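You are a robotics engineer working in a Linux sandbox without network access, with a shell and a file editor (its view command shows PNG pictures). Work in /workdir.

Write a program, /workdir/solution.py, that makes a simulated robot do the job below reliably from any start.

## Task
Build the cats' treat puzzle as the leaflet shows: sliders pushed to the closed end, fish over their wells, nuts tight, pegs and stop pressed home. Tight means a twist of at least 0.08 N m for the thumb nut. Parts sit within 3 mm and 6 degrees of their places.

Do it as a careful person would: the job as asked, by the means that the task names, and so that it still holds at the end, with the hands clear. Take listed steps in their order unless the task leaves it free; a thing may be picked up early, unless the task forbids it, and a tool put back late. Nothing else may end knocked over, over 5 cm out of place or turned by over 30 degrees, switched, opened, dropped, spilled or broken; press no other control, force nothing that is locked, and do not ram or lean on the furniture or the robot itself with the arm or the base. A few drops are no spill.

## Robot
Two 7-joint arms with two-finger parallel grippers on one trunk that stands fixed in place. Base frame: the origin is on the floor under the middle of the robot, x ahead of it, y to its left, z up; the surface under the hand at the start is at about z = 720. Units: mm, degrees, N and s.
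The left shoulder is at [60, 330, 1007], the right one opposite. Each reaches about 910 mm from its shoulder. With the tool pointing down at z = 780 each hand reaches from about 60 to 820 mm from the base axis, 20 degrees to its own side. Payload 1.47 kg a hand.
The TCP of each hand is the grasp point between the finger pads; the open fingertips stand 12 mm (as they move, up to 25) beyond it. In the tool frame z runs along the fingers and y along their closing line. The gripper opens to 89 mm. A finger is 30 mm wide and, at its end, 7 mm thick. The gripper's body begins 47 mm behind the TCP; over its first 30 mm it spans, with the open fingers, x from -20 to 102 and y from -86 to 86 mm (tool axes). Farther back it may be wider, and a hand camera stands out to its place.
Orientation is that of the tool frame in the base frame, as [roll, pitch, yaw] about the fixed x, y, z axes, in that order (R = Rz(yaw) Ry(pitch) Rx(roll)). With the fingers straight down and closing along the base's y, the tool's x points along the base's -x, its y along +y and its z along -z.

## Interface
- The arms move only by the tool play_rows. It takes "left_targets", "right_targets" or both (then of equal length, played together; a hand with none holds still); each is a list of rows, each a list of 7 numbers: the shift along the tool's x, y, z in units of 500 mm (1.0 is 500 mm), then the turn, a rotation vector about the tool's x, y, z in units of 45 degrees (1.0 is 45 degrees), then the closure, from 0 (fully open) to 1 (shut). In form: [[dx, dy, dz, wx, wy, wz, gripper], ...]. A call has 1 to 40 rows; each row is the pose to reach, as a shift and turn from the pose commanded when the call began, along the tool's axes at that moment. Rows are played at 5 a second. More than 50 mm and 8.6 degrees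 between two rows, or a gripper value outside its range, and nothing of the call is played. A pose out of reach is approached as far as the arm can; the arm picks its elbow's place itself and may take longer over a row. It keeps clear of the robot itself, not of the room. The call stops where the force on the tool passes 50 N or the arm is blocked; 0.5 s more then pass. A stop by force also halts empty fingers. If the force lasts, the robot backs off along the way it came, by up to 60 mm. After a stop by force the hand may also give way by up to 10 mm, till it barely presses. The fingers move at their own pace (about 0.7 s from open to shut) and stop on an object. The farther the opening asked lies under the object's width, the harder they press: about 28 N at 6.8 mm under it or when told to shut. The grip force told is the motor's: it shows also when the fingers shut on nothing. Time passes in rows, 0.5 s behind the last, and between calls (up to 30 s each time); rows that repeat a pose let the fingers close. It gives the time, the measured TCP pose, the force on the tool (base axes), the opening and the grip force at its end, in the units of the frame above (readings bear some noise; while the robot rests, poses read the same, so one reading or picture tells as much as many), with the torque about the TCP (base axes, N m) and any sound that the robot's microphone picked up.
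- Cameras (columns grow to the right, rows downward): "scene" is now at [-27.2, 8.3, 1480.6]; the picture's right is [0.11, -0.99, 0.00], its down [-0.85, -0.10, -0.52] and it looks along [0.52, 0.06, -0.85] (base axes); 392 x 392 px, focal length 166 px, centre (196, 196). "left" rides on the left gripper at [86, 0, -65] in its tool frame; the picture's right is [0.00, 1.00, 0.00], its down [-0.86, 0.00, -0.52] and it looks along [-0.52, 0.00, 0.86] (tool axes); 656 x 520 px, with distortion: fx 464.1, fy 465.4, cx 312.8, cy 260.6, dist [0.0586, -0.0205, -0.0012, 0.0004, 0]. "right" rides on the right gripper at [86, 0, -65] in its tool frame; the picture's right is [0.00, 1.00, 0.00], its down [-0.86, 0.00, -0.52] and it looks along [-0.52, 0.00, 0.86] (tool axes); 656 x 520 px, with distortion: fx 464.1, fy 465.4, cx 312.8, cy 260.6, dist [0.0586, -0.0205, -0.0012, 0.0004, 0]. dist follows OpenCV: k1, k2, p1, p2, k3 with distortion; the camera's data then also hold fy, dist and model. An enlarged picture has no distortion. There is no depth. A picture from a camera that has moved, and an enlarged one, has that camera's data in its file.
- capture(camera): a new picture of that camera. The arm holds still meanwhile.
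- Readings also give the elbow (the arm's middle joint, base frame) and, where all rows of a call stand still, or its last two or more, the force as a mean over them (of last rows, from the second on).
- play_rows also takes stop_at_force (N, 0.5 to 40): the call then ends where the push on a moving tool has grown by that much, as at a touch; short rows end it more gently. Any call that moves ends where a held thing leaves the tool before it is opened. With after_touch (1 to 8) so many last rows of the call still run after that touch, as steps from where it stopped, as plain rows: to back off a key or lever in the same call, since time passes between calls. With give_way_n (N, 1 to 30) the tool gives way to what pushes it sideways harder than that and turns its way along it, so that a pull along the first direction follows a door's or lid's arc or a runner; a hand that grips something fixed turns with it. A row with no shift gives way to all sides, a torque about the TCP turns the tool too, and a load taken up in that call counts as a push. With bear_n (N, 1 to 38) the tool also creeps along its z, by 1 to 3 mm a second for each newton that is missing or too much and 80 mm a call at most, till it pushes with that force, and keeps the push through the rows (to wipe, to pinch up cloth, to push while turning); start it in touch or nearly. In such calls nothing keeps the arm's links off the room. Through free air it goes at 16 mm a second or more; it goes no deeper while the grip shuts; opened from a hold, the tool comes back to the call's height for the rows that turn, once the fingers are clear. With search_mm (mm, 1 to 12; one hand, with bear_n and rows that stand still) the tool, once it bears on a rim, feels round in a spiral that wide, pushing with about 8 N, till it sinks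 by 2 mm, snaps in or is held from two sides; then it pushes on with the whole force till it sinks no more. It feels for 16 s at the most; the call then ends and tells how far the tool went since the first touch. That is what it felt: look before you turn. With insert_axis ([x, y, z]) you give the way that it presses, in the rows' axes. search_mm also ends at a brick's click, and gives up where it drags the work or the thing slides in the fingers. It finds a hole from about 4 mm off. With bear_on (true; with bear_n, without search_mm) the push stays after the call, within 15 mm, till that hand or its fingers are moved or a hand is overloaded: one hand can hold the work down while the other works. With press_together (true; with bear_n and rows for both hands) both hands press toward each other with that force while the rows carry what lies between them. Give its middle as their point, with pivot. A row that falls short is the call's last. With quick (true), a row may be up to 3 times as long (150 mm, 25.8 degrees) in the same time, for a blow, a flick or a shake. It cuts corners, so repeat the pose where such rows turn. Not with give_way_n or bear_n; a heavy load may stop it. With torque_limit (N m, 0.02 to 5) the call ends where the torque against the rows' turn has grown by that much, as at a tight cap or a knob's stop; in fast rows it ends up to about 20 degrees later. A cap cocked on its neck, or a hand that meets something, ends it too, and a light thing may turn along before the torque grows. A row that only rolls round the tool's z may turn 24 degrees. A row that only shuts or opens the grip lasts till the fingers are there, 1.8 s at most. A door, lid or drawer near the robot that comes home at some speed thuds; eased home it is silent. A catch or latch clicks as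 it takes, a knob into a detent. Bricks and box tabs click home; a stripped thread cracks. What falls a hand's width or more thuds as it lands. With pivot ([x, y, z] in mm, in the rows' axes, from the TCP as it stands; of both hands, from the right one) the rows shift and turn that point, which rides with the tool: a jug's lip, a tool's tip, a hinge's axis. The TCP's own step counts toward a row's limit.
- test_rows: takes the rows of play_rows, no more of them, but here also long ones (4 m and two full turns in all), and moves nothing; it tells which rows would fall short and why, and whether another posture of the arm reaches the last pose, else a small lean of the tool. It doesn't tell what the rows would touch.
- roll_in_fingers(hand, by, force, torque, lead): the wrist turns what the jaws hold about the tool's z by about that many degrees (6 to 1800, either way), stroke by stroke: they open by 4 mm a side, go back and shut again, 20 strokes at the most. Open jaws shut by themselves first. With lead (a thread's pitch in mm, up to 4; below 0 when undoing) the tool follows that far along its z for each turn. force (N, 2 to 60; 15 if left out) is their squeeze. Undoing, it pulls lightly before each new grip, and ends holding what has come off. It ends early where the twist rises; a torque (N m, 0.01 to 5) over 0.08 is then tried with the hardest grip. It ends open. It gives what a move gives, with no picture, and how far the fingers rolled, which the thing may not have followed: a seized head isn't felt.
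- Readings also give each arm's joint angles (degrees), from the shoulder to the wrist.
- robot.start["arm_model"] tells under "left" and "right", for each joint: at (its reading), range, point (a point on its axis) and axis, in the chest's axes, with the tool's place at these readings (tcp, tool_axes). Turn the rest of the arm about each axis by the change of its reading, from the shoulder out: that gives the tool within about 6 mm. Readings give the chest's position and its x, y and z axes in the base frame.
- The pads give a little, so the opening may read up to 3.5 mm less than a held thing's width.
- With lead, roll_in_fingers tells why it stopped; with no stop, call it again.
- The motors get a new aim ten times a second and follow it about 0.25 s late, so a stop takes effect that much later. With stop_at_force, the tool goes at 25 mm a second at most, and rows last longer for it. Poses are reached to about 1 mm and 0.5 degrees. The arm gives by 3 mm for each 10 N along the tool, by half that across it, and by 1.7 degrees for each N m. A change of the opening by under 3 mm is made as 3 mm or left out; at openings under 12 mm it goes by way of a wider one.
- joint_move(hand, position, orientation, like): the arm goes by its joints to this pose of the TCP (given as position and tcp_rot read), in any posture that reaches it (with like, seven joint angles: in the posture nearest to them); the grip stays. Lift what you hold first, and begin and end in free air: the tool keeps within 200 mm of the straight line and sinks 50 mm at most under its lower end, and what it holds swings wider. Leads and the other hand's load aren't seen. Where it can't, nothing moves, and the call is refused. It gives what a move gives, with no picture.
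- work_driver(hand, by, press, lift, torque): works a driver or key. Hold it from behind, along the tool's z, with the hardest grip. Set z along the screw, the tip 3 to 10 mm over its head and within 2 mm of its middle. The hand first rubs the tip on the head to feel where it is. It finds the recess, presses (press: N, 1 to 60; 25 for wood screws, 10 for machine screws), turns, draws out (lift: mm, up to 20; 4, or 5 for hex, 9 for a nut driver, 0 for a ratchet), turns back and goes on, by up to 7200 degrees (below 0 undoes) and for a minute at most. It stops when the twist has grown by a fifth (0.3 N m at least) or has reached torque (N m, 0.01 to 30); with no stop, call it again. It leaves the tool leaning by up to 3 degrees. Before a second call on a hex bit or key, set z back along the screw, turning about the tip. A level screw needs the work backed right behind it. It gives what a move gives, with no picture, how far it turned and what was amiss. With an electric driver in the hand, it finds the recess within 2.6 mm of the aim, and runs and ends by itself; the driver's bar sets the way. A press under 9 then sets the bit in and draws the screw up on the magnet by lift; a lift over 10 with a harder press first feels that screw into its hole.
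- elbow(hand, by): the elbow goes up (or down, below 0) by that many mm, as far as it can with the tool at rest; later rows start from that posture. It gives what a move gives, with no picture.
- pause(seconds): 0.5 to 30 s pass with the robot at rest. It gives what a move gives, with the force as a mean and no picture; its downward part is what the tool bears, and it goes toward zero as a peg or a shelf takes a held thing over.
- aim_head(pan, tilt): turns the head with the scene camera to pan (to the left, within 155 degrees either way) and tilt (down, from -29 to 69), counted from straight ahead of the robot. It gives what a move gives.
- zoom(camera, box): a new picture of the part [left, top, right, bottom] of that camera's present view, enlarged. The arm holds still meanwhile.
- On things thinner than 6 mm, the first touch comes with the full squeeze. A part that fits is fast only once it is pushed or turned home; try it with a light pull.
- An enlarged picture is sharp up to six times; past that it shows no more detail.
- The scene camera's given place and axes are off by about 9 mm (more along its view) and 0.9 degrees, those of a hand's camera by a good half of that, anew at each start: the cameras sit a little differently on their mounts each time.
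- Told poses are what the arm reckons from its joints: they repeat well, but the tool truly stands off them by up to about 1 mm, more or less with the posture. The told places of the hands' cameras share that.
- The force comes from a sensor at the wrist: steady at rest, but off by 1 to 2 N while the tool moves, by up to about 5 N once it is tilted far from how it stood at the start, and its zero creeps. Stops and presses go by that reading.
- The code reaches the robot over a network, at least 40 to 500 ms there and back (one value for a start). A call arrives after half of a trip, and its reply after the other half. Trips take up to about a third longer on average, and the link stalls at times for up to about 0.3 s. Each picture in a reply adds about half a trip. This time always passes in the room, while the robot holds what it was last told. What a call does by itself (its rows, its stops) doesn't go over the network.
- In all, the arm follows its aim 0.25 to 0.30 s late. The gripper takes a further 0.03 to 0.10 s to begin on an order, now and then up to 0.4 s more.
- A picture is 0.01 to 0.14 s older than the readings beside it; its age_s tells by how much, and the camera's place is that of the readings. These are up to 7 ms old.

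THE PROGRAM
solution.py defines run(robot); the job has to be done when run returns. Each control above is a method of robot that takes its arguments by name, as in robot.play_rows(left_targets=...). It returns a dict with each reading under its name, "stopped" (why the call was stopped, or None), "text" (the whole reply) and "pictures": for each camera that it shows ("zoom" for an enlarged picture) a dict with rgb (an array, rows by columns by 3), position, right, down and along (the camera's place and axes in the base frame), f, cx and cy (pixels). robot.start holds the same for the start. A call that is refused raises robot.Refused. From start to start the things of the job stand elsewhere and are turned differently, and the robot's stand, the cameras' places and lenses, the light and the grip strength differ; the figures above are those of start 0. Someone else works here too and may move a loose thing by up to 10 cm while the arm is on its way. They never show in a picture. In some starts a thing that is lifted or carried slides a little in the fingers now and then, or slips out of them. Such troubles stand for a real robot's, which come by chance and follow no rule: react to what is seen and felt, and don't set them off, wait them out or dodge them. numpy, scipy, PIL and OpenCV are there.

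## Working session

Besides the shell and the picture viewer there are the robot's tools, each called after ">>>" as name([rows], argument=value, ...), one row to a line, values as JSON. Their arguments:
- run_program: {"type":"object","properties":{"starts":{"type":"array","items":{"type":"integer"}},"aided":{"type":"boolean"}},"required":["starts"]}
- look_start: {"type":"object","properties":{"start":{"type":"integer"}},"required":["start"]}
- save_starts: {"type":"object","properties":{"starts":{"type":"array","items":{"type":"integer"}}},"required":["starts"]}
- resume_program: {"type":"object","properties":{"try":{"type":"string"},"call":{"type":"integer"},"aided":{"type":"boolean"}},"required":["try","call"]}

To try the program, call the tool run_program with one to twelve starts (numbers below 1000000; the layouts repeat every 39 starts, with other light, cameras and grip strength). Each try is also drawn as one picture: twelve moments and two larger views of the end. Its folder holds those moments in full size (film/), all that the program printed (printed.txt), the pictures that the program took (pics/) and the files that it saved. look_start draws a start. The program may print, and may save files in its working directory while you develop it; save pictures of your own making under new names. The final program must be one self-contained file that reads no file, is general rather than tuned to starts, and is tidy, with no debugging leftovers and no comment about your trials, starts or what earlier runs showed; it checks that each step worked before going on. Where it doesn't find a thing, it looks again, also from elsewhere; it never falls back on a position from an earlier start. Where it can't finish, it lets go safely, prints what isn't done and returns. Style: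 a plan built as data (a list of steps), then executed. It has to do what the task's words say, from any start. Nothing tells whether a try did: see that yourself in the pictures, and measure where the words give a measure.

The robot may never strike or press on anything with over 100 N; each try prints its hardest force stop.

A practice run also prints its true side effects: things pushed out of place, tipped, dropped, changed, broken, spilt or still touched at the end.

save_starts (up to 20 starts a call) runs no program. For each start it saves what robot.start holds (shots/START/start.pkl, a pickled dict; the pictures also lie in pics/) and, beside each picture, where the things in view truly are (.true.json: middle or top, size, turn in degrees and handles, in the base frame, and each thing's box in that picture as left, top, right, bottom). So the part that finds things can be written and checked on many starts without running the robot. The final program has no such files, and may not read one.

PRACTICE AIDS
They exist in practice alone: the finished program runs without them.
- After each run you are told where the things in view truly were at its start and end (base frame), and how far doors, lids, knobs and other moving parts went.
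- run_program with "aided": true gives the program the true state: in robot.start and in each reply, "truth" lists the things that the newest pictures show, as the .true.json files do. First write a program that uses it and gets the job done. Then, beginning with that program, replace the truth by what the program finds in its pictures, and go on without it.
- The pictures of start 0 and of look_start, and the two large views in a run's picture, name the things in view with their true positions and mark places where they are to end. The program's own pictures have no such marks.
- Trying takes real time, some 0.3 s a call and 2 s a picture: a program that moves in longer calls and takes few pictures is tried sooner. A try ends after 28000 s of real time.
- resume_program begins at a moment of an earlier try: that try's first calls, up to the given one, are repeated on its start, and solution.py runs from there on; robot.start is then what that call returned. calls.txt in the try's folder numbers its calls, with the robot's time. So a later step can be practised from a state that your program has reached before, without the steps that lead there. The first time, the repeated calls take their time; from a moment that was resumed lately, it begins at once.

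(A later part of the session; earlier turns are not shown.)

```bash
cd /workdir && cat src/d_find.py
```

```text
# ---------------------------------------------------------------- finding things

AREA = np.array([[170.0, -680.0], [1130.0, 680.0]])
CELL, BORDER = 4.0, 240.0
Sighting = namedtuple("Sighting", "pose quality")


def grid(low, high):
    xs, ys = (np.arange(a, b, CELL) for a, b in zip(low, high))
    return np.stack(np.meshgrid(xs, ys, [0.0], indexing="ij"), axis=-1)[:, :, 0]


GRID = grid(AREA[0] - BORDER, AREA[1] + BORDER)


def in_area(point):
    return bool(np.all((AREA[0] < point[:2]) & (point[:2] < AREA[1])))


def centre_of(kind, pose):
    corners = corners_of(kind)
    return placed(pose, (corners.min(axis=0) + corners.max(axis=0)) / 2)


def slid(pose, step, pivot):
    """The pose moved level by step = (x, y, turn about the vertical through a point)."""
    return about(pivot, shift(*step[:2]) @ turn("z", step[2])) @ pose


def twisted(kind, pose, angle):
    """The pose of a part after a turn about the vertical through its middle."""
    return slid(pose, (0, 0, angle), centre_of(kind, pose)) if angle else pose


def from_above(views, masks, z):
    """For each cell of GRID on the level z: 1 where the masks show, -1 where not, 0 if unseen."""
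    votes, seen = np.zeros((2,) + GRID.shape[:2], np.float32)
    for view, mask in zip(views, masks):
        pixels = view.project(GRID + z * UP)
        clear = view.inside(pixels) & (view.sample(view.fingers.view(np.uint8), pixels) < 0.5)
        votes += clear * (2 * view.sample(mask.view(np.uint8), pixels) - 1)
        seen += clear
    return votes / np.maximum(seen, 1)


def search_flat(votes, pattern, yaws):
    """Where a pattern best fits a map from above, and how well (up to 1)."""
    patch = grid((-BORDER, -BORDER), (BORDER + 1, BORDER + 1))
    best = Sighting(None, -np.inf)
    for yaw in yaws:
        template = pattern(*np.moveaxis(placed(turn("z", -yaw), patch), -1, 0)[:2]).astype(np.float32)
        scores = cv2.matchTemplate(votes, template / abs(template).sum(), cv2.TM_CCORR)
        i, j = np.unravel_index(scores.argmax(), scores.shape)
        if scores[i, j] > best.quality:
            best = Sighting(shift(*GRID[i, j, :2] + BORDER, TABLE) @ turn("z", yaw), scores[i, j])
    return best


def board_pattern(x, y):
    outside = np.maximum(abs(x) - BOARD_HALF[0], abs(y) - BOARD_HALF[1])
    return np.select([outside < -20, outside < 0, outside < 24], [0.3, 1.0, -1.0])


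def leaflet_pattern(x, y):
    outside = np.maximum(-x, abs(y) - LEAFLET_HALF)
    return np.select([x > 32, outside < 0, outside < 32], [0.0, 1.0, -1.0])


def search_board(view):
    """The board's rough pose; the coloured recesses and the dark lips tell which way round."""
    wood = view.mask("wood") | view.mask("orange")
    pose, quality = search_flat(from_above([view], [wood], TABLE + BOARD_TOP), board_pattern, range(0, 180, 4))

    def marks(candidate):
        spots = [(name.split()[0], ring(8, FLOOR, *centre)) for name, centre in RECESSES.items()]
        spots += [("brown", block(range(-130, 80, 10), (CHANNEL_Y - 17, CHANNEL_Y + 17), (BOARD_TOP,)))]
        return sum(view.sample(view.mask(colour).view(np.uint8), view.project(placed(candidate, points))).mean()
                   for colour, points in spots)

    return Sighting(max([pose, pose @ turn("z", 180.0)], key=marks), quality)


def search_leaflet(views):
    paper = [view.bright() for view in views]
    return search_flat(from_above(views, paper, TABLE), leaflet_pattern, range(-36, 37, 3))


def fit(views, match, pose_at, sigmas, reaches):
    """Adjust the unknowns of pose_at till the edges fit; the quality is the share of them that do."""
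    def residuals(at):
        return np.concatenate([misfit(view, found, pose_at(at)) for view, found in zip(views, matches)])

    x = np.zeros(len(sigmas))
    for reach in reaches:
        matches = [match(view, pose_at(x), reach) for view in views]
        x = solve(residuals, x, sigmas, reach / 3)
    return Sighting(pose_at(x), (abs(residuals(x)) < 1.5).sum() / (sum(found.tried for found in matches) + 8))


def fit_edges(view, model, pose, hidden, pivot, sigmas, reaches):
    """Refine the pose of the board or the rack, most exactly near a point."""
    return fit([view], lambda _, at, reach: match_edges(view, model, at, reach, hidden),
               lambda x: slid(pose, x, pivot), sigmas, reaches)


def calibrate(views, tools, board):
    """How a hand's camera truly sits, and the board, from views of it with the fingers open."""
    mount = from_vector(np.mean([to_vector(inverse(tool) @ view.told) for tool, view in zip(tools, views)], axis=0))
    darkness = -np.max([view.rgb.max(axis=2) for view in views], axis=0)
    sigmas = np.r_[50, 50, 50, 5, 5, 5, 1, 1, 1, np.tile([0.5, 0.5, 0.5, 0.03, 0.03, 0.03], len(views))]

    def unpack(x):
        correction = from_vector(x[3:9])
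        cameras = [view.told @ correction @ from_vector(wobble) for view, wobble in zip(views, x[9:].reshape(-1, 6))]
        return slid(board, x[:3], board[:3, 3]), cameras, correction

    def residuals(x):
        pose, cameras, correction = unpack(x)
        return np.concatenate([misfit(view, found, pose, camera) for view, found, camera in zip(views, edges, cameras)]
                              + [misfit(views[0], fingers, np.eye(4), mount @ correction)])

    x = np.zeros(len(sigmas))
    poses = [fit_edges(view, BOARD_EDGES, board, view.fingers, board[:3, 3], (30, 30, 5), (30, 20, 12, 6)).pose
             for view in views]
    cameras, correction = [view.told for view in views], np.eye(4)
    for reach in (8, 8, 4, 2, 2):
        edges = [match_edges(view, BOARD_EDGES, pose, reach, view.fingers, camera)
                 for view, pose, camera in zip(views, poses, cameras)]
        fingers = match_falls(views[0], darkness, FINGER_EDGES, np.eye(4), 3 * reach, darkness > -70, mount @ correction)
        x = solve(residuals, x, sigmas, reach / 4, rounds=5)
        pose, cameras, correction = unpack(x)
        poses = [pose] * len(views)
    quality = (abs(residuals(x)) < 1).sum() / (sum(found.tried for found in edges) + fingers.tried + 8)
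    return correction, Sighting(pose, quality)


def overlap(view, pieces, pose, mask, hidden):
    """The share of a part that is in sight, and the share of that which has its colour."""
    pixels = np.vstack([view.project(placed(pose, piece)) for piece in pieces])
    body = view.silhouette(pieces, pose)
    shown = body & ~hidden
    return view.inside(pixels, 0).mean() * shown.sum() / (body.sum() + 1), (shown & mask).sum() / (shown.sum() + 1)


def fit_outline(view, pieces, pose_at, sigmas, reaches, mask, hidden):
    return fit([view], lambda _, at, reach: match_outline(view, mask, pieces, at, reach, hidden),
               pose_at, sigmas, reaches)


def fit_any_edges(view, pieces, pose_at, sigmas, hidden):
    """Fit without regard to colour, which fails in the shade and in light thrown back by the wood."""
    pose = fit_outline(view, pieces, pose_at, sigmas, (10, 6, 3), None, hidden).pose
    matches = match_outline(view, None, pieces, pose, 8, hidden)
    return Sighting(pose, (abs(misfit(view, matches, pose)) < 1.5).sum() / (matches.tried + 8))


def fit_part(view, kind, pose, mask, hidden, reaches=(6, 3, 2)):
    """Refine the pose of a part at rest."""
    turns = kind.symmetry is not ROUND or not is_upright(pose)
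    start, pivot = pose, centre_of(kind, pose)
    pose, quality = fit_outline(view, kind.pieces, lambda x: slid(start, x, pivot), (10, 10, 10 if turns else 0.01),
                                reaches, mask, hidden)
    shown, coloured = overlap(view, kind.pieces, pose, mask, hidden)
    return Sighting(pose, quality * coloured ** 2 * min(1.0, shown / 0.7) ** 2)


def either_way(view, kind, seen, mask, hidden):
    """A pin that is seen end on looks alike both ways round; such a sighting counts for less."""
    turned_round = fit_part(view, kind, twisted(kind, seen.pose, 180), mask, hidden, (12, 6, 3, 2))
    worse, better = sorted([seen, turned_round], key=lambda sighting: sighting.quality)
    return Sighting(better.pose, better.quality * np.interp(better.quality - worse.quality, (0.08, 0.2), (0.5, 1)))


def on_the_table(view, kind, pose):
    """Whether the table shows around a part, and not the floor."""
    centre = centre_of(kind, pose)
    radius = np.linalg.norm(corners_of(kind, pose) - centre, axis=1).max()
    pixels = view.project(ring(radius + 12, TABLE, *centre[:2]))
    pixels = pixels[view.inside(pixels) & (view.sample(view.value, pixels) > 0.24)]
    return len(pixels) > 0 and (view.sample(view.saturation, pixels) < 0.1).mean() > 0.3


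def best_templates(view, kind, rests, score, corner, scale):
    """The rests, each moved to where its silhouette collects most of score, the best first."""
    found = []
    for rest in rests:
        outlines = [view.project(placed(rest, piece)) for piece in kind.pieces]
        low, high = np.vstack(outlines).min(axis=0), np.vstack(outlines).max(axis=0)
        template = np.zeros(np.minimum(np.ceil((high - low) * scale).astype(int)[::-1] + 1, score.shape), np.uint8)
        for outline in outlines:
            hull = cv2.convexHull(np.round((outline - low) * scale * 16).astype(np.int32))
            cv2.fillConvexPoly(template, hull, 1, shift=4)
        _, total, _, at = cv2.minMaxLoc(cv2.matchTemplate(score, template.astype(np.float32), cv2.TM_CCORR))
        centre = centre_of(kind, rest)
        moved = view.project(centre) + corner + (np.array(at) + 0.5) / scale - 0.5 - low
        found.append((total, shift(*view.on_level(moved, centre[2])[0] - centre) @ rest))
    return [pose for _, pose in sorted(found, key=lambda item: -item[0])]


def find_parts(view, kind, ignored):
    """Sightings of the parts of a kind that rest on the table, outside the ignored pixels."""
    mask, hidden = view.mask(kind.colour) & ~ignored, view.fingers
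    count, labels, boxes, middles = cv2.connectedComponentsWithStats(mask.view(np.uint8))
    middle = centre_of(kind, kind.rest)
    sightings = []
    for label in np.flatnonzero(boxes[1:, 4] > 60) + 1:
        spot = view.on_level(middles[label], TABLE + middle[2])[0]
        if not in_area(spot) or angle_between(view.pose[:3, 3] - spot, UP) > 65:
            continue
        rests = [shift(*spot) @ turn("z", yaw) @ shift(*-middle) @ kind.rest for yaw in kind.yaws]
        area = view.silhouette(kind.pieces, rests[0]).sum()
        blob = labels == label
        size = int(1.5 * np.sqrt(area))
        left, top, width, height = boxes[label, :4]
        while 0.4 * area < blob.sum() < 8 * area:
            score = np.pad(np.where(blob, 1, np.where(hidden, 0, -1)).astype(np.float32), size)
            score = score[top:top + height + 2 * size, left:left + width + 2 * size]
            scale = min(1.0, 50 / size)
            score = cv2.resize(score, None, fx=scale, fy=scale, interpolation=cv2.INTER_AREA)
            guesses = best_templates(view, kind, rests, score, np.array([left, top]) - size, scale)
            best = max((fit_part(view, kind, pose, mask, hidden) for pose in guesses[:3]), key=lambda s: s.quality)
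            if best.quality < 0.35:
                break
            sightings.append(best if is_upright(kind.rest) else either_way(view, kind, best, mask, hidden))
            blob &= ~view.silhouette(kind.pieces, best.pose)
    return [seen for seen in sightings if on_the_table(view, kind, seen.pose)]


# ---------------------------------------------------------------- finding a part that lies anyhow

def colour_peaks(views, masks, region, size):
    """The spots over a region of GRID in which most views show a patch of the masks, the best first."""
    levels = TABLE + np.arange(8.0, 70.0, 10.0)
    votes = region * np.array([cv2.GaussianBlur(sum(from_above([view], [mask], z) for view, mask in zip(views, masks)),
                                                (0, 0), size / 5 / CELL) for z in levels])
    peaks = []
    while votes.max() > 0.1 and len(peaks) < 3:
        level, i, j = np.unravel_index(votes.argmax(), votes.shape)
        peaks.append(GRID[i, j] + levels[level] * UP)
        votes[:, np.linalg.norm(GRID - GRID[i, j], axis=2) < size] = 0
    return peaks


def coverage(views, masks, kind, pose):
    """The pixels of a part's silhouettes that lie in the masks, less half of those that do not."""
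    total = 0.0
    for view, mask in zip(views, masks):
        body = view.silhouette(kind.pieces, pose) & ~view.fingers
        total += 1.5 * np.count_nonzero(body & mask) - 0.5 * np.count_nonzero(body)
    return total


def fit_in_all(views, masks, kind, pose, level=False):
    """Refine a pose in all its six freedoms, or only in the three that keep it level."""
    pivot, mask_of = centre_of(kind, pose), dict(zip(views, masks))

    def match(view, at, reach):
        return match_outline(view, mask_of[view], kind.pieces, at, reach, view.fingers)

    def pose_at(x):
        return slid(pose, x, pivot) if level else about(pivot, from_vector(x)) @ pose

    seen = fit(views, match, pose_at, (10, 10, 20) if level else (10, 10, 10, 20, 20, 20), (14, 10, 6, 4, 2))
    shown, coloured = np.transpose([overlap(view, kind.pieces, seen.pose, mask, view.fingers)
                                    for view, mask in zip(views, masks)])
    return Sighting(seen.pose, seen.quality * (shown @ coloured) / max(shown.sum(), 0.8))


def mark_shows(views, kind, pose):
    """From -1 to 1: how well the mark shows in the views that face it."""
    if kind.mark is None:
        return 0.0
    centre = placed(pose, kind.mark.mean(axis=0))
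    facing = [view for view in views
              if angle_between(view.pose[:3, 3] - centre, centre - centre_of(kind, pose)) < 75]
    room = corners_of(kind)[:, 1].max() - kind.mark[:, 1].max()
    fits = [fit_outline(view, [kind.mark], lambda x: pose @ shift(*x), [room / 3] * 3, (room, room, 3), None, view.fingers)
            for view in facing]
    return 2 * np.mean([seen.quality for seen in fits]) - 1 if fits else 0.0


def fit_anyhow(views, masks, kind, spot):
    """The pose that best explains the masks around a spot."""
    spins = {ROUND: ONE_WAY, HALF_TURN: range(0, 180, 45), ONE_WAY: range(0, 360, 45)}[kind.symmetry]
    middle = shift(*-kind.pieces[0].mean(axis=0))
    seeds = [shift(*spot) @ turn("z", side) @ turn("y", tipped) @ turn("z", spin - side) @ middle
             for tipped in (0, 30, 60, 90, 120, 150, 180) for side in (range(0, 360, 30) if tipped % 180 else (0,))
             for spin in spins]
    seeds.sort(key=lambda pose: -coverage(views, masks, kind, pose))
    fitted = [fit_in_all(views, masks, kind, pose) for pose in seeds[:16]]
    best = max(fitted, key=lambda seen: seen.quality).pose
    widest = max(kind.pieces, key=lambda piece: piece[:, 1].max())
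    upside_down = best @ about(widest[:, 2].mean() * UP, turn("x", 180.0))
    fitted.append(fit_in_all(views, masks, kind, upside_down))

    def merit(seen):
        return seen.quality + 0.15 * mark_shows(views, kind, seen.pose) + 0.02 * seen.pose[2, 2]

    return max((seen for seen in fitted if corners_of(kind, seen.pose)[:, 2].min() > TABLE - 6), key=merit,
               default=Sighting(None, 0.0))


def laid_to_rest(kind, pose):
    """The nearest pose in which a part rests on the table as it usually does."""
    rest = turn("z", heading(pose[:3, :3] @ kind.rest[0, :3])) @ kind.rest
    return shift(*(centre_of(kind, pose) - centre_of(kind, rest))[:2], TABLE) @ rest
```

```bash
cd /workdir && cat src/e_arm.py src/f_hand.py
```

```text
# ---------------------------------------------------------------- a model of the arms

SIDES = {"left": 1, "right": -1}
UPPER_ARM = np.array([52.5, 0.0, 293.0])
FOREARM = np.array([-77.5, 0.0, 342.5])
WRIST_TO_TCP = np.array([-76.0, 0.0, 247.0])
JOINT_LOW = np.array([-175, -116, -175, -3, -175, -95, -175.0])
JOINT_HIGH = np.array([175, 118, 175, 181, 175, 178, 175.0])
LAST_JOINT = np.arange(-172.0, 173.0, 2.0)
UNDO_LAST_JOINT = turn("z", -LAST_JOINT - 180)[:, :3, :3]
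FULL_OPENING = 89.0


def shoulder(side):
    return np.array([60.0, 330.0 * SIDES[side], 1007.0])


def joint_signs(side):
    """The left arm counts every other joint the other way round."""
    return np.array([-SIDES[side], 1] * 4)[:7]


def links(side, joints):
    """The frames of the elbow, the wrist and the tool."""
    q = joints * joint_signs(side)
    elbow = shift(*shoulder(side)) @ turn("z", q[0]) @ turn("y", q[1]) @ turn("z", q[2]) @ shift(*UPPER_ARM)
    wrist = elbow @ turn("y", q[3]) @ shift(*FOREARM) @ turn("z", q[4]) @ turn("y", q[5])
    return elbow, wrist, wrist @ shift(*WRIST_TO_TCP) @ turn("z", q[6] + 180)


def posture(side, tool):
    """The easiest joint angles that reach a pose and how awkward they are, or (None, inf)."""
    hand = tool[:3, :3] @ UNDO_LAST_JOINT
    back = shoulder(side) - tool[:3, 3] + hand @ WRIST_TO_TCP
    upper, fore = np.linalg.norm(UPPER_ARM), np.linalg.norm(FOREARM)
    stretch = ((back ** 2).sum(axis=1) - upper ** 2 - fore ** 2) / (2 * upper * fore)
    near = stretch < 0.985
    if not near.any():
        return None, np.inf
    hand, back, stretch, q7 = hand[near], back[near], stretch[near], LAST_JOINT[near]
    q4 = np.degrees(np.arccos(np.maximum(stretch, -1)) + np.arctan2(*UPPER_ARM[::2]) - np.arctan2(*FOREARM[::2]))
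    unbend = turn("y", -q4)[:, :3, :3]
    in_forearm, in_hand = -(unbend @ UPPER_ARM + FOREARM), np.einsum("nji,nj->ni", hand, back)
    sine = -in_hand[:, 1] / in_forearm[:, 0]
    q5 = np.degrees(np.arcsin(np.clip(sine, -1, 1)))
    q6 = wrap(np.degrees(np.arctan2(in_forearm[:, 0] * np.cos(np.radians(q5)), in_forearm[:, 2])
                         - np.arctan2(in_hand[:, 0], in_hand[:, 2])))
    arm = hand @ (turn("y", -q6) @ turn("z", -q5))[:, :3, :3] @ unbend
    way = np.where(arm[:, 2, 0] > 0, -1, 1)
    q1 = np.degrees(np.arctan2(way * arm[:, 1, 2], way * arm[:, 0, 2]))
    q2 = way * np.degrees(np.arccos(np.clip(arm[:, 2, 2], -1, 1)))
    q3 = np.degrees(np.arctan2(way * arm[:, 2, 1], -way * arm[:, 2, 0]))
    joints = np.c_[q1, q2, q3, q4, q5, q6, q7]
    room = np.minimum(joints - JOINT_LOW, JOINT_HIGH - joints).min(axis=1)
    cost = ((q5 / 45) ** 2 + (q3 / 60) ** 2 + (np.maximum(0, 45 - room) / 16) ** 2
            + (np.maximum(0, stretch - 0.85) / 0.07) ** 2)
    cost[(abs(sine) > 0.97) | (room < 8) | (arm[:, 2] @ UPPER_ARM < -40)] = np.inf
    best = cost.argmin()
    return (joints[best] * joint_signs(side), cost[best]) if np.isfinite(cost[best]) else (None, np.inf)


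def skin(xs, ys, zs, spacing=12.0):
    """Points on the faces of a box."""
    points = block(*[np.linspace(low, high, 2 + int(abs(high - low) / spacing)) for low, high in (xs, ys, zs)])
    return points[((points == points.min(axis=0)) | (points == points.max(axis=0))).any(axis=1)]


HOUSING = np.vstack([skin((-25, 25), (-53, 53), (-75, -42)), skin((-38, 38), (-53, 53), (-150, -70), 18),
                     skin((-61, -30), (-18, 18), (-113, -69)), skin((40, 108), (-21, 21), (-103, -53))])
BALL = np.array([point / np.linalg.norm(point) for point in skin((-1, 1), (-1, 1), (-1, 1), 0.9)])


@functools.lru_cache(maxsize=None)
def gripper_points(*openings):
    """Points on the gripper in the tool's frame, with the fingers at each of these openings."""
    points = [HOUSING]
    for opening in openings:
        half, tip, knuckle = opening / 2, fingertip(opening), np.interp(opening, (0, FULL_OPENING), (60, 88))
        finger = np.vstack([skin((-PAD_HALF, PAD_HALF), (half, half + 7), (tip - 38, tip), 8),
                            skin((-10, 10), (half + 7, half + 14), (tip - 45, tip - 8)),
                            skin((-14, 14), (half + 14, half + 32), (-45, -18)),
                            skin((-14, 14), (half + 32, knuckle), (-60, -31))])
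        points += [finger, finger * [1, -1, 1]]
    return np.vstack(points)


def arm_points(side, joints):
    """Points on the wrist and the forearm."""
    elbow, wrist, _ = links(side, joints)
    centres = np.vstack([placed(wrist, [(0, -40, 0), (0, 40, 0), (-76, 0, 0), (-76, 0, 40), (-76, 0, 80)]),
                         np.linspace(wrist[:3, 3], elbow[:3, 3], 8)])
    return (centres[:, None] + 52 * BALL).reshape(-1, 3)


class Relief:
    """How high things stand over each spot of the table, widened by several margins."""

    CELL, CORNER, SHAPE = 2.0, np.array([0.0, -900.0]), (900, 650)
    MARGINS = (0, 4, 8, 14, 26)

    def __init__(self, bodies, ground=()):
        """Each piece of ground takes the place of those before it, so that it can be a hollow."""
        layers = np.full((2, *self.SHAPE), TABLE, np.float32)
        for layer, pieces in zip(layers, (ground, sorted(bodies, key=lambda corners: corners[:, 2].max()))):
            for corners in pieces:
                hull = cv2.convexHull(np.round((corners[:, :2] - self.CORNER) / self.CELL * 16).astype(np.int32))
                cv2.fillConvexPoly(layer, hull, float(corners[:, 2].max()), shift=4)
        heights = layers.max(axis=0)
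        self.maps = [cv2.dilate(heights, cv2.getStructuringElement(cv2.MORPH_ELLIPSE, (margin + 1,) * 2))
                     for margin in self.MARGINS]

    def clearances(self, points):
        """For each margin, how far the points stand above everything."""
        cells = np.round((points[:, :2] - self.CORNER) / self.CELL).astype(int)
        columns, rows = np.clip(cells, 0, np.array(self.SHAPE[::-1]) - 1).T
        return np.array([(points[:, 2] - heights[rows, columns]).min() for heights in self.maps])

    def judge(self, side, tool, openings):
        """The posture for a pose and its cost, which is infinite out of reach or in collision."""
        free = self.clearances(placed(tool, gripper_points(*openings))) > 0
        joints, cost = posture(side, tool) if free[0] else (None, np.inf)
        if joints is None:
            return None, np.inf
        arm_free = self.clearances(arm_points(side, joints)) > (0, 4, 8, 12, 20)
        return joints, cost + ~free @ (0, 8, 2, 1, 0.3) + ~arm_free @ (0, 0, 4, 2, 1) + (0 if arm_free[1] else np.inf)


# ---------------------------------------------------------------- moving a hand

# How high the gripper travels over the table, how high over things, and how far a load may slide down.
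CRUISE, HEADROOM, SAG = 58.0, 18.0, 10.0
# Per newton of downward push the arm gives this far upward and outward.
GIVE_UP, GIVE_OUT = 0.5, 0.15


class Hand:
    """One arm with its gripper and its camera. pose is where it is, aim where it was told to be."""

    def __init__(self, robot, side):
        self.robot, self.side = robot, side
        self.correction, self.gains = np.eye(4), None
        self.read(robot.start)
        self.aim, self.asked, self.free_force, self.heard = self.pose, self.opening, self.force, ""

    def read(self, reply):
        self.pose = shift(*reply[self.side + "_position"])
        self.pose[:3, :3] = Rotation.from_euler("xyz", reply[self.side + "_tcp_rot"], degrees=True).as_matrix()
        self.joints = np.array(reply[self.side + "_joint angles"])
        self.opening = reply[self.side + "_gripper_width"]
        self.force = np.array(reply[self.side + "_wrist_force"])

    def call(self, control, **arguments):
        try:
            reply = getattr(self.robot, control)(**arguments)
        except self.robot.Refused as refusal:
            raise Refused(f"{control} was refused: {refusal}") from None
        self.read(reply)
        self.heard += str(reply.get("heard", ""))
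        return reply

    def look(self):
        picture = self.robot.capture(camera=self.side)["pictures"][self.side]
        return View(picture, self.correction, self.gains)

    def settle(self):
        """In free air the hand stands near its aim, so each reading tells a little about that."""
        distance, angle = gap(self.aim, self.pose)
        share = 0.25 if distance < 2 and angle < 1 else 1.0
        self.aim = self.aim @ from_vector(share * to_vector(inverse(self.aim) @ self.pose))
        self.free_force = self.force

    def push(self):
        return self.force - self.free_force

    def rows(self, poses):
        """The rows that lead through poses; their turn may grow past half a circle."""
        closure = float(np.clip(1 - self.asked / FULL_OPENING, 0, 1))
        rows, turned_by = [], np.zeros(3)
        for pose in poses:
            offset, short_way = np.split(to_vector(inverse(self.aim) @ pose), 2)
            long_way = short_way * (1 - 360 / max(np.linalg.norm(short_way), 1e-6))
            turned_by = min(short_way, long_way, key=lambda vector: np.linalg.norm(vector - turned_by))
            rows.append([*(offset / 500).tolist(), *(turned_by / 45).tolist(), closure])
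        return {self.side + "_targets": rows}

    def divide(self, corners, step):
        """The way through some poses, in steps that rows can take."""
        poses = [self.aim]
        for corner in corners:
            start, vector = poses[-1], to_vector(inverse(poses[-1]) @ corner)
            count = 1 + int(max(np.linalg.norm(vector[:3]) / step, np.linalg.norm(vector[3:]) / 7.5))
            poses += [start @ from_vector(vector * (i + 1) / count) for i in range(count)]
        return poses[1:]

    def move(self, *corners, step=42.0, slack=12.0):
        """Go through some poses in free air."""
        poses = self.divide(corners, step)
        while poses:
            stopped = self.call("play_rows", **self.rows(poses[:40]))["stopped"]
            self.aim = poses[:40][-1]
            if stopped or gap(self.pose, self.aim)[0] > slack:
                self.aim = self.pose
                raise Trouble(f"the {self.side} hand did not arrive: {stopped or 'it fell short'}")
            self.settle()
            poses = self.divide(poses[40:], step + 5)

    def feel(self, goal, force, step=2.0):
        """Go straight and slowly toward a pose; tells whether the push grew by force on the way."""
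        line = goal[:3, 3] - self.aim[:3, 3]
        poses = self.divide([goal], max(step, np.linalg.norm(line) / 39))
        stopped = self.call("play_rows", **self.rows(poses), stop_at_force=force)["stopped"]
        lacking = (goal[:3, 3] - self.pose[:3, 3]) @ line / (line @ line + 1e-9) if stopped else 0.0
        self.aim = shift(*-lacking * line) @ goal
        return bool(stopped)

    def rise(self, height):
        """Go straight up from where the hand is; if it stood under load, that takes a second go."""
        goal = raised(self.aim, height + self.pose[2, 3] - self.aim[2, 3])
        self.move(goal, step=20.0, slack=40.0)
        if goal[2, 3] - self.pose[2, 3] > 5:
            self.move(goal, step=20.0, slack=40.0)

    def grip(self, opening):
        self.asked = opening
        self.call("play_rows", **self.rows([self.aim]))

    def search_hole(self, radius):
        """Bear down and feel round in a spiral, then ease off."""
        self.call("play_rows", **self.rows([self.aim] * 3), bear_n=9, search_mm=radius,
                  insert_axis=(-UP @ self.aim[:3, :3]).tolist())
        self.aim = raised(self.pose, -GIVE_UP * max(0.0, self.push()[2]))
        self.ease_off(self.pose)

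    def ease_off(self, pose):
        """Take the load off the hand, which stays at its height over a pose."""
        level = raised(pose, self.pose[2, 3] - pose[2, 3])
        self.call("play_rows", **self.rows(self.divide([level], 6.0)))
        self.aim = level

    def press(self, force, depth):
        """Push straight down, by depth at the most, till something snaps or the push is force."""
        start = self.aim
        outward = turn("z", heading(start[:3, 3] - shoulder(self.side)))[:2, 0]
        for _ in range(16):
            push = self.push()
            if push[2] > force or "snap" in self.heard or start[2, 3] - self.pose[2, 3] > depth:
                break
            gain = np.clip(force + 2 - push[2], 3, 6)
            sideways = 0.15 * push[:2] - (push[2] > 1.5) * GIVE_OUT * gain * outward
            upright = raised(start, self.pose[2, 3] - start[2, 3])
            aim = shift(*sideways, -GIVE_UP * gain) @ self.aim @ inverse(self.pose) @ upright
            stopped = self.call("play_rows", **self.rows([aim]))["stopped"]
            self.aim = self.pose if stopped else aim
            if stopped:
                break
        self.ease_off(start)
        return "snap" in self.heard

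    def roll(self, torque):
        """Screw on what is between the fingers; tells whether the twist rose to torque."""
        reply = self.call("roll_in_fingers", hand=self.side, by=1800, force=15, torque=torque, lead=1.0)
        self.aim = self.pose
        return "torque asked" in (reply["stopped"] or "")

    def way(self, goal, joints, relief, load):
        """Poses along the joints' straight way to a goal, lifted and drawn in to clear the relief."""
        shares = np.linspace(0, 1, 3 + int(abs(joints - self.joints).max() / 5))
        postures = self.joints + shares[:, None] * (joints - self.joints)
        tools = [self.aim] + [links(self.side, q)[2] for q in postures[1:-1]] + [goal]
        gripper = gripper_points(round(self.opening), round(self.asked))
        own = np.vstack([gripper, load, load + SAG * -UP @ self.aim[:3, :3]])
        least = np.array([TABLE + CRUISE - placed(tool, gripper)[:, 2].min() for tool in tools])
        bodies = [np.vstack([placed(tool, own), arm_points(self.side, q)]) for tool, q in zip(tools, postures)]
        spots = np.array([tool[:3, 3] for tool in tools])
        inward = (shoulder(self.side) - spots) * [1, 1, 0]
        inward *= np.sin(np.pi * shares)[:, None] / np.linalg.norm(inward, axis=1, keepdims=True)
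        apart = np.linalg.norm(spots[:, None, :2] - spots[:, :2], axis=2)
        options = []
        for pull in (0, 100, 200):
            needs = np.array([HEADROOM - relief.clearances(body + pull * towards) for body, towards in zip(bodies, inward)])
            for margin, penalty in ((-1, 0), (-2, 40), (-3, 100)):
                lifts = np.maximum(needs[:, margin], least) - 0.5 * np.maximum(0, apart - 30)
                lifts = np.maximum(0, lifts.max(axis=1))
                options.append((lifts.max() + penalty + pull / 2, pull * inward + lifts[:, None] * UP))
            if options[0][0] < 90:
                break
        offsets = min(options, key=lambda option: option[0])[1]
        return [shift(*offset) @ tool for offset, tool in zip(offsets, tools)]

    def swing(self, goal, joints):
        """Go by the joints, in stages that keep the tool near the straight line."""
        count = 2 + int(abs(joints - self.joints).max() / 70)
        stages, spots = np.linspace(self.joints, joints, count), np.linspace(self.aim[:3, 3], goal[:3, 3], count)
        poses = [links(self.side, stage)[2] for stage in stages[:-1]] + [goal]
        for stage, spot, pose in list(zip(stages, spots, poses))[1:]:
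            orientation = Rotation.from_matrix(pose[:3, :3]).as_euler("xyz", degrees=True)
            try:
                stopped = self.call("joint_move", hand=self.side, position=spot.tolist(),
                                    orientation=orientation.tolist(), like=stage.tolist())["stopped"]
            except Refused:
                continue
            self.aim = shift(*spot - pose[:3, 3]) @ pose
            self.settle()
            if stopped:
                raise Trouble(f"the {self.side} hand did not arrive: {stopped}")
        if gap(self.pose, goal)[0] > 12 or gap(self.pose, goal)[1] > 10:
            raise OutOfReach(f"the {self.side} hand found no way to its goal")

    def travel(self, goal, relief, load=np.zeros((0, 3))):
        """Go to a pose over the things on the table, and arrive in an easy posture."""
        joints, _ = posture(self.side, goal)
        if joints is None:
            raise OutOfReach(f"the {self.side} hand cannot reach its goal")
        way = self.way(goal, joints, relief, load)
        if gap(self.aim, way[0])[0] > 5:
            self.move(way[0], step=25.0)
        reply = self.robot.test_rows(**self.rows(way[::-1 - len(way) // 38][::-1]))
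        astray = reply.get(self.side + " hand would fall short")
        if not astray:
            self.move(*thinned(way))
            elbow = gap(links(self.side, self.joints)[0], links(self.side, joints)[0])[0]
            astray = elbow > 70 + way[-1][2, 3] - goal[2, 3] or abs(self.joints[6] - joints[6]) > 20
            way = way[-1:]
        if astray:
            height = max(pose[2, 3] for pose in way)
            if height < TABLE + 200:
                height += 30
            if height > self.pose[2, 3] + 5:
                self.rise(height - self.pose[2, 3])
            self.swing(raised(goal, height - goal[2, 3]), joints)
        if gap(self.aim, goal)[0] > 3:
            self.move(goal, step=25.0)


def thinned(poses):
    """Leave out the poses that a row can pass over."""
    kept = [poses[0]]
    for pose, following in zip(poses[1:], poses[2:]):
        distance, angle = gap(kept[-1], following)
        if distance > 40 or angle > 7.2:
            kept.append(pose)
    return kept[1:] + [poses[-1]]
```

```bash
cd /workdir && cat src/g_plan.py src/h_scene.py
```

```text
# ---------------------------------------------------------------- choosing grasps

# hold: the tool in the part's frame; goal: the part's pose at the end of the move;
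# target: "table", "rack", "board", or "anyhow" for a part that is only to lie more handily.
Move = namedtuple("Move", "cost side grasp hold goal target")
NO_MOVE = Move(np.inf, None, None, None, None, None)
ROOM_TO_TAKE, ROOM_TO_LEAVE = 14.0, 10.0
LEANS = (-55, -45, -25, 0, 25, 45, 55, 65)
EXTRA_MOVE, GOOD_ENOUGH = 5.0, 5.0


def cheapest(moves):
    return min(moves, key=lambda move: move.cost, default=NO_MOVE)


def level_grasps(kind, pose):
    """Grasps of a part in any pose, with the closing line level and along or across its axis."""
    spins = range(0, 180, 30 if kind.symmetry is ROUND else 90)
    lines = [pose[:3, 2], np.cross(pose[:3, 2], UP), *(pose @ turn("z", spins))[:, :3, 1]]
    corners, grasps = corners_of(kind, pose), []
    for side in {round(heading(line)) % 180 - 90 for line in lines if abs(line[2]) < 0.2 < np.linalg.norm(line)}:
        across = corners @ turn("z", side)[:3, 1]
        width = np.ptp(across)
        middle = (corners[across < across.min() + 1.5].mean(axis=0) + corners[across > across.max() - 1.5].mean(axis=0)) / 2
        for way, lean, aside, depth in itertools.product(HALF_TURN, LEANS, (0, -11, 11), (4, 9, 18)):
            tool = shift(*middle) @ pointing(side + way, lean) @ shift(aside, 0, depth - fingertip(width))
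            cost = abs(lean) / 30 + abs(aside) / 4 + 12 / depth + width / 25
            grasps.append(Grasp(inverse(pose) @ tool, width, ONE_WAY, cost, False))
    return [grasp for grasp in grasps if grasp.width < 70]


class Planner:
    """Finds the hand and the grasp that take a part to its place, if need be in stages."""

    def __init__(self, kind, relief, places, racks, side):
        self.kind, self.relief, self.places, self.side = kind, relief, places, side
        self.racks = racks if not is_upright(kind.rest) else []
        self.judged = {}

    def judge(self, side, tool, width, room):
        key = side, width, room, (np.round(tool, 3) + 0.0).tobytes()
        if key not in self.judged:
            self.judged[key] = self.relief.judge(side, tool, (width, width + room))
        return self.judged[key]

    def move(self, pose, goals, target):
        """The best single move of a part from a pose to the first goal, and on through the others."""
        best = NO_MOVE
        symmetry = self.kind.symmetry if is_upright(goals[0]) else ONE_WAY
        for grasp in sorted(self.kind.grasps, key=lambda grasp: grasp.cost):
            if target == "board" and not grasp.final:
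                continue
            in_line = twisted(self.kind, pose, grasp.askew)
            for side, spin in itertools.product(SIDES, grasp.spins):
                hold = turn("z", spin) @ grasp.pose
                cost = grasp.cost + (side != self.side)
                if cost >= best.cost or (pose @ hold)[2, 2] > -0.3:
                    continue
                taking, awkward = self.judge(side, in_line @ hold, grasp.width, ROOM_TO_TAKE)
                cost += awkward
                for angle in symmetry if cost < best.cost else ():
                    ends = [self.judge(side, goal @ turn("z", angle) @ hold, grasp.width, ROOM_TO_LEAVE)
                            for goal in goals]
                    total = cost + max(awkward for _, awkward in ends)
                    if total < best.cost:
                        total += abs(ends[0][0] - taking).max() / 120
                        best = cheapest([best, Move(total, side, grasp, hold, goals[0] @ turn("z", angle), target)])
        return best

    def without_table(self, pose):
        """The first move of the best way to the board, straight or by the rack."""
        best = self.move(pose, self.places, "board")
        for hole in self.racks if best.cost > EXTRA_MOVE and not is_upright(pose) else ():
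            onward = self.move(hole, self.places, "board").cost + EXTRA_MOVE
            if onward < best.cost:
                first = self.move(pose, [hole], "rack")
                best = cheapest([best, first._replace(cost=first.cost + onward)])
        return best

    def by_table(self, pose, spots, limit):
        """The first move of the best way by a free spot of the table, if it costs under limit."""
        best = NO_MOVE._replace(cost=limit)
        for spot in spots:
            for yaw in self.kind.yaws[::2]:
                stop = shift(*spot) @ turn("z", yaw) @ self.kind.rest
                first = self.move(pose, [stop], "table")
                if first.cost + EXTRA_MOVE < best.cost:
                    total = first.cost + EXTRA_MOVE + self.without_table(stop).cost
                    best = cheapest([best, first._replace(cost=total)])
            if best.side and best.cost < EXTRA_MOVE + 2 * GOOD_ENOUGH:
                break
        return best if best.side else NO_MOVE

    def anyhow(self, pose, spots):
        """The best move to a free spot for a part that is astray or hemmed in; it is righted as far as can be."""
        kind, best = self.kind, NO_MOVE
        grasps = level_grasps(kind, pose) + [grasp._replace(pose=turn("z", spin) @ grasp.pose)
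                                             for grasp in kind.grasps if grasp.final for spin in grasp.spins]
        for side in SIDES:
            ends = []
            for lean in LEANS:
                tools = [shift(*spot + 20 * UP) @ pointing(towards, lean) @ shift(z=-20)
                         for spot in spots for towards in range(0, 360, 30)]
                costs = [self.judge(side, tool, 45, ROOM_TO_LEAVE)[1] + i / 30 for i, tool in enumerate(tools)]
                ends += [(min(costs), tools[np.argmin(costs)])] if tools else []
            for grasp in sorted(grasps, key=lambda grasp: grasp.cost):
                cost, taking = grasp.cost + (side != self.side), pose @ grasp.pose
                if cost >= best.cost or taking[2, 2] > -0.3:
                    continue
                cost += self.judge(side, taking, grasp.width, ROOM_TO_LEAVE)[1]
                for awkward, tool in ends if cost < best.cost else ():
                    goal = tool @ inverse(grasp.pose)
                    lowest = corners_of(kind, goal)[:, 2].min()
                    fall = max(0, lowest + 1 - placed(tool, gripper_points(grasp.width))[:, 2].min())
                    total = cost + awkward + abs(tilt(goal) - tilt(kind.rest)) / 5 + fall / 2
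                    goal = raised(goal, TABLE + fall - lowest)
                    best = cheapest([best, Move(total, side, grasp, grasp.pose, goal, "anyhow")])
        return best


# ---------------------------------------------------------------- what is where

class Part:
    """A part and how well it was seen; studied: from several sides; astray: not at rest on the table or in the rack."""

    def __init__(self, kind, pose, quality=1.0, studied=False, astray=False):
        self.kind, self.pose, self.quality, self.studied, self.astray = kind, pose, quality, studied, astray
        self.snapped = False

    def centre(self):
        return centre_of(self.kind, self.pose)

    def pieces(self):
        return [placed(self.pose, piece) for piece in self.kind.pieces]


class Scene:
    """The things on the table, as last seen; built holds the parts in the board, in its frame, by step."""

    def __init__(self):
        self.board = self.leaflet = self.bare = None
        self.loose = []
        self.built = {}

    def parts(self, kind):
        return [part for part in self.loose if part.kind.name == kind.name]

    def missing(self, kind):
        return kind.count - sum(part.kind.name == kind.name for part in [*self.loose, *self.built.values()])

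    def forget(self, part):
        self.loose = [other for other in self.loose if other is not part]

    def built_pieces(self, without=None):
        return [piece for part in self.built.values() if part is not without for piece in part.pieces()]

    def relief(self, without=None, hollows=False):
        bodies, ground = [piece for part in self.loose if part is not without for piece in part.pieces()], []
        if self.board is not None:
            studs = [ring(4, STUD_TOP, *stud) for stud in STUDS]
            bodies += [placed(self.board, piece) for piece in studs + self.built_pieces(without)]
            ground = [placed(self.board, piece) for piece in [BOARD] + (HOLLOWS if hollows else [])]
        if self.leaflet is not None:
            bodies += [placed(self.leaflet, piece) for piece in LEAFLET_STEPS]
        return Relief(bodies, ground)

    def covered(self, view):
        """The pixels in which the fingers or the parts that are built in hide the board."""
        return widened(view.fingers | view.silhouette(self.built_pieces(), self.board), 4)

    def update(self, view, kinds):
        """Note the parts that a picture shows at rest on the table, and forget those that it shows to be gone."""
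        ignored = view.silhouette([BOARD, *self.built_pieces()], self.board) | view.silhouette([LEAFLET], self.leaflet)
        ignored |= view.silhouette([piece for part in self.loose if part.astray for piece in part.pieces()], np.eye(4))
        for kind in kinds:
            others = [piece for part in self.loose if part.kind.colour != kind.colour for piece in part.pieces()]
            hidden = view.fingers | ignored | view.silhouette(others, np.eye(4))
            for part in self.parts(kind):
                shown, coloured = overlap(view, kind.pieces, part.pose, view.mask(kind.colour), hidden)
                if shown > 0.7 and coloured < 0.3 and np.linalg.norm(view.pose[:3, 3] - part.centre()) < 480:
                    self.forget(part)
            for pose, quality in find_parts(view, kind, ignored):
                distance = np.linalg.norm(view.pose[:3, 3] - centre_of(kind, pose))
                self.note(Part(kind, pose, quality * np.clip(380 / distance, 0.8, 1.15)))

    def study(self, views, kind):
        """The part, lying anyhow, that explains what the known things leave of a kind's colour; or None."""
        known = [piece for part in self.loose if part.kind.colour == kind.colour for piece in part.pieces()]
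        known += [placed(self.board, piece) for part in self.built.values() if part.kind.colour == kind.colour
                  for piece in part.pieces()]
        known += [placed(self.leaflet, LEAFLET)]
        masks = [view.mask(kind.colour) & ~view.silhouette(known, np.eye(4)) for view in views]
        spots = colour_peaks(views, masks, self.table(), np.ptp(kind.pieces[0][:, 1]))
        pose, quality = max((fit_anyhow(views, masks, kind, spot) for spot in spots),
                            key=lambda seen: seen.quality, default=Sighting(None, 0.0))
        if quality < 0.42:
            return None
        rested = fit_in_all(views, masks, kind, laid_to_rest(kind, pose), level=True)
        astray = rested.quality < 0.85 * quality or gap(pose, rested.pose)[0] > 12 or abs(tilt(pose) - tilt(kind.rest)) > 30
        return Part(kind, pose if astray else rested.pose, 1.2, True, astray)

    def table(self):
        """The cells of GRID that lie over the table."""
        _, labels, boxes, _ = cv2.connectedComponentsWithStats(cv2.erode(self.bare.view(np.uint8), np.ones((5, 5))))
        cells = cv2.findNonZero((labels == 1 + boxes[1:, 4].argmax()).view(np.uint8))
        return cv2.fillConvexPoly(np.zeros(labels.shape, np.uint8), cv2.convexHull(cells), 1)

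    def note(self, seen):
        """Keep the better of two sightings of one part; a pin in the rack is known without any."""
        same = [part for part in self.parts(seen.kind) if np.linalg.norm((part.centre() - seen.centre())[:2]) < 15]
        if all(part.quality < seen.quality and is_upright(part.pose) == is_upright(seen.pose) for part in same):
            self.loose = [part for part in self.loose if part not in same] + [seen]

    def rack(self):
        return max(self.parts(KINDS["rack"]), key=lambda part: part.quality, default=None)

    def rack_places(self):
        """The poses of a pin in the rack's two middle holes."""
        rack = self.rack()
        return [rack.pose @ shift(x, y, RACK_TOP - STEM) for x, y in RACK_HOLES if x == 0] if rack else []

    def free_spots(self, relief, start, goal):
        """Spots of bare table with room around them, the handiest between two poses first."""
        near = np.array([480, (start[1, 3] + goal[1, 3]) / 2])
        bare = cv2.erode(self.bare.view(np.uint8), np.ones((25, 25))).view(bool)
        spots = GRID[::8, ::8][bare[::8, ::8]] + TABLE * UP
        chosen = []
        for spot in sorted(spots, key=lambda spot: np.linalg.norm(spot[:2] - near)):
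            room = np.vstack([ring(radius, 1.0, count=12) for radius in (0, 22, 40)]) + spot
            if all(np.linalg.norm(spot - other) > 70 for other in chosen) and relief.clearances(room)[-1] > 0:
                chosen.append(spot)
                if len(chosen) == 8:
                    break
        return chosen
```

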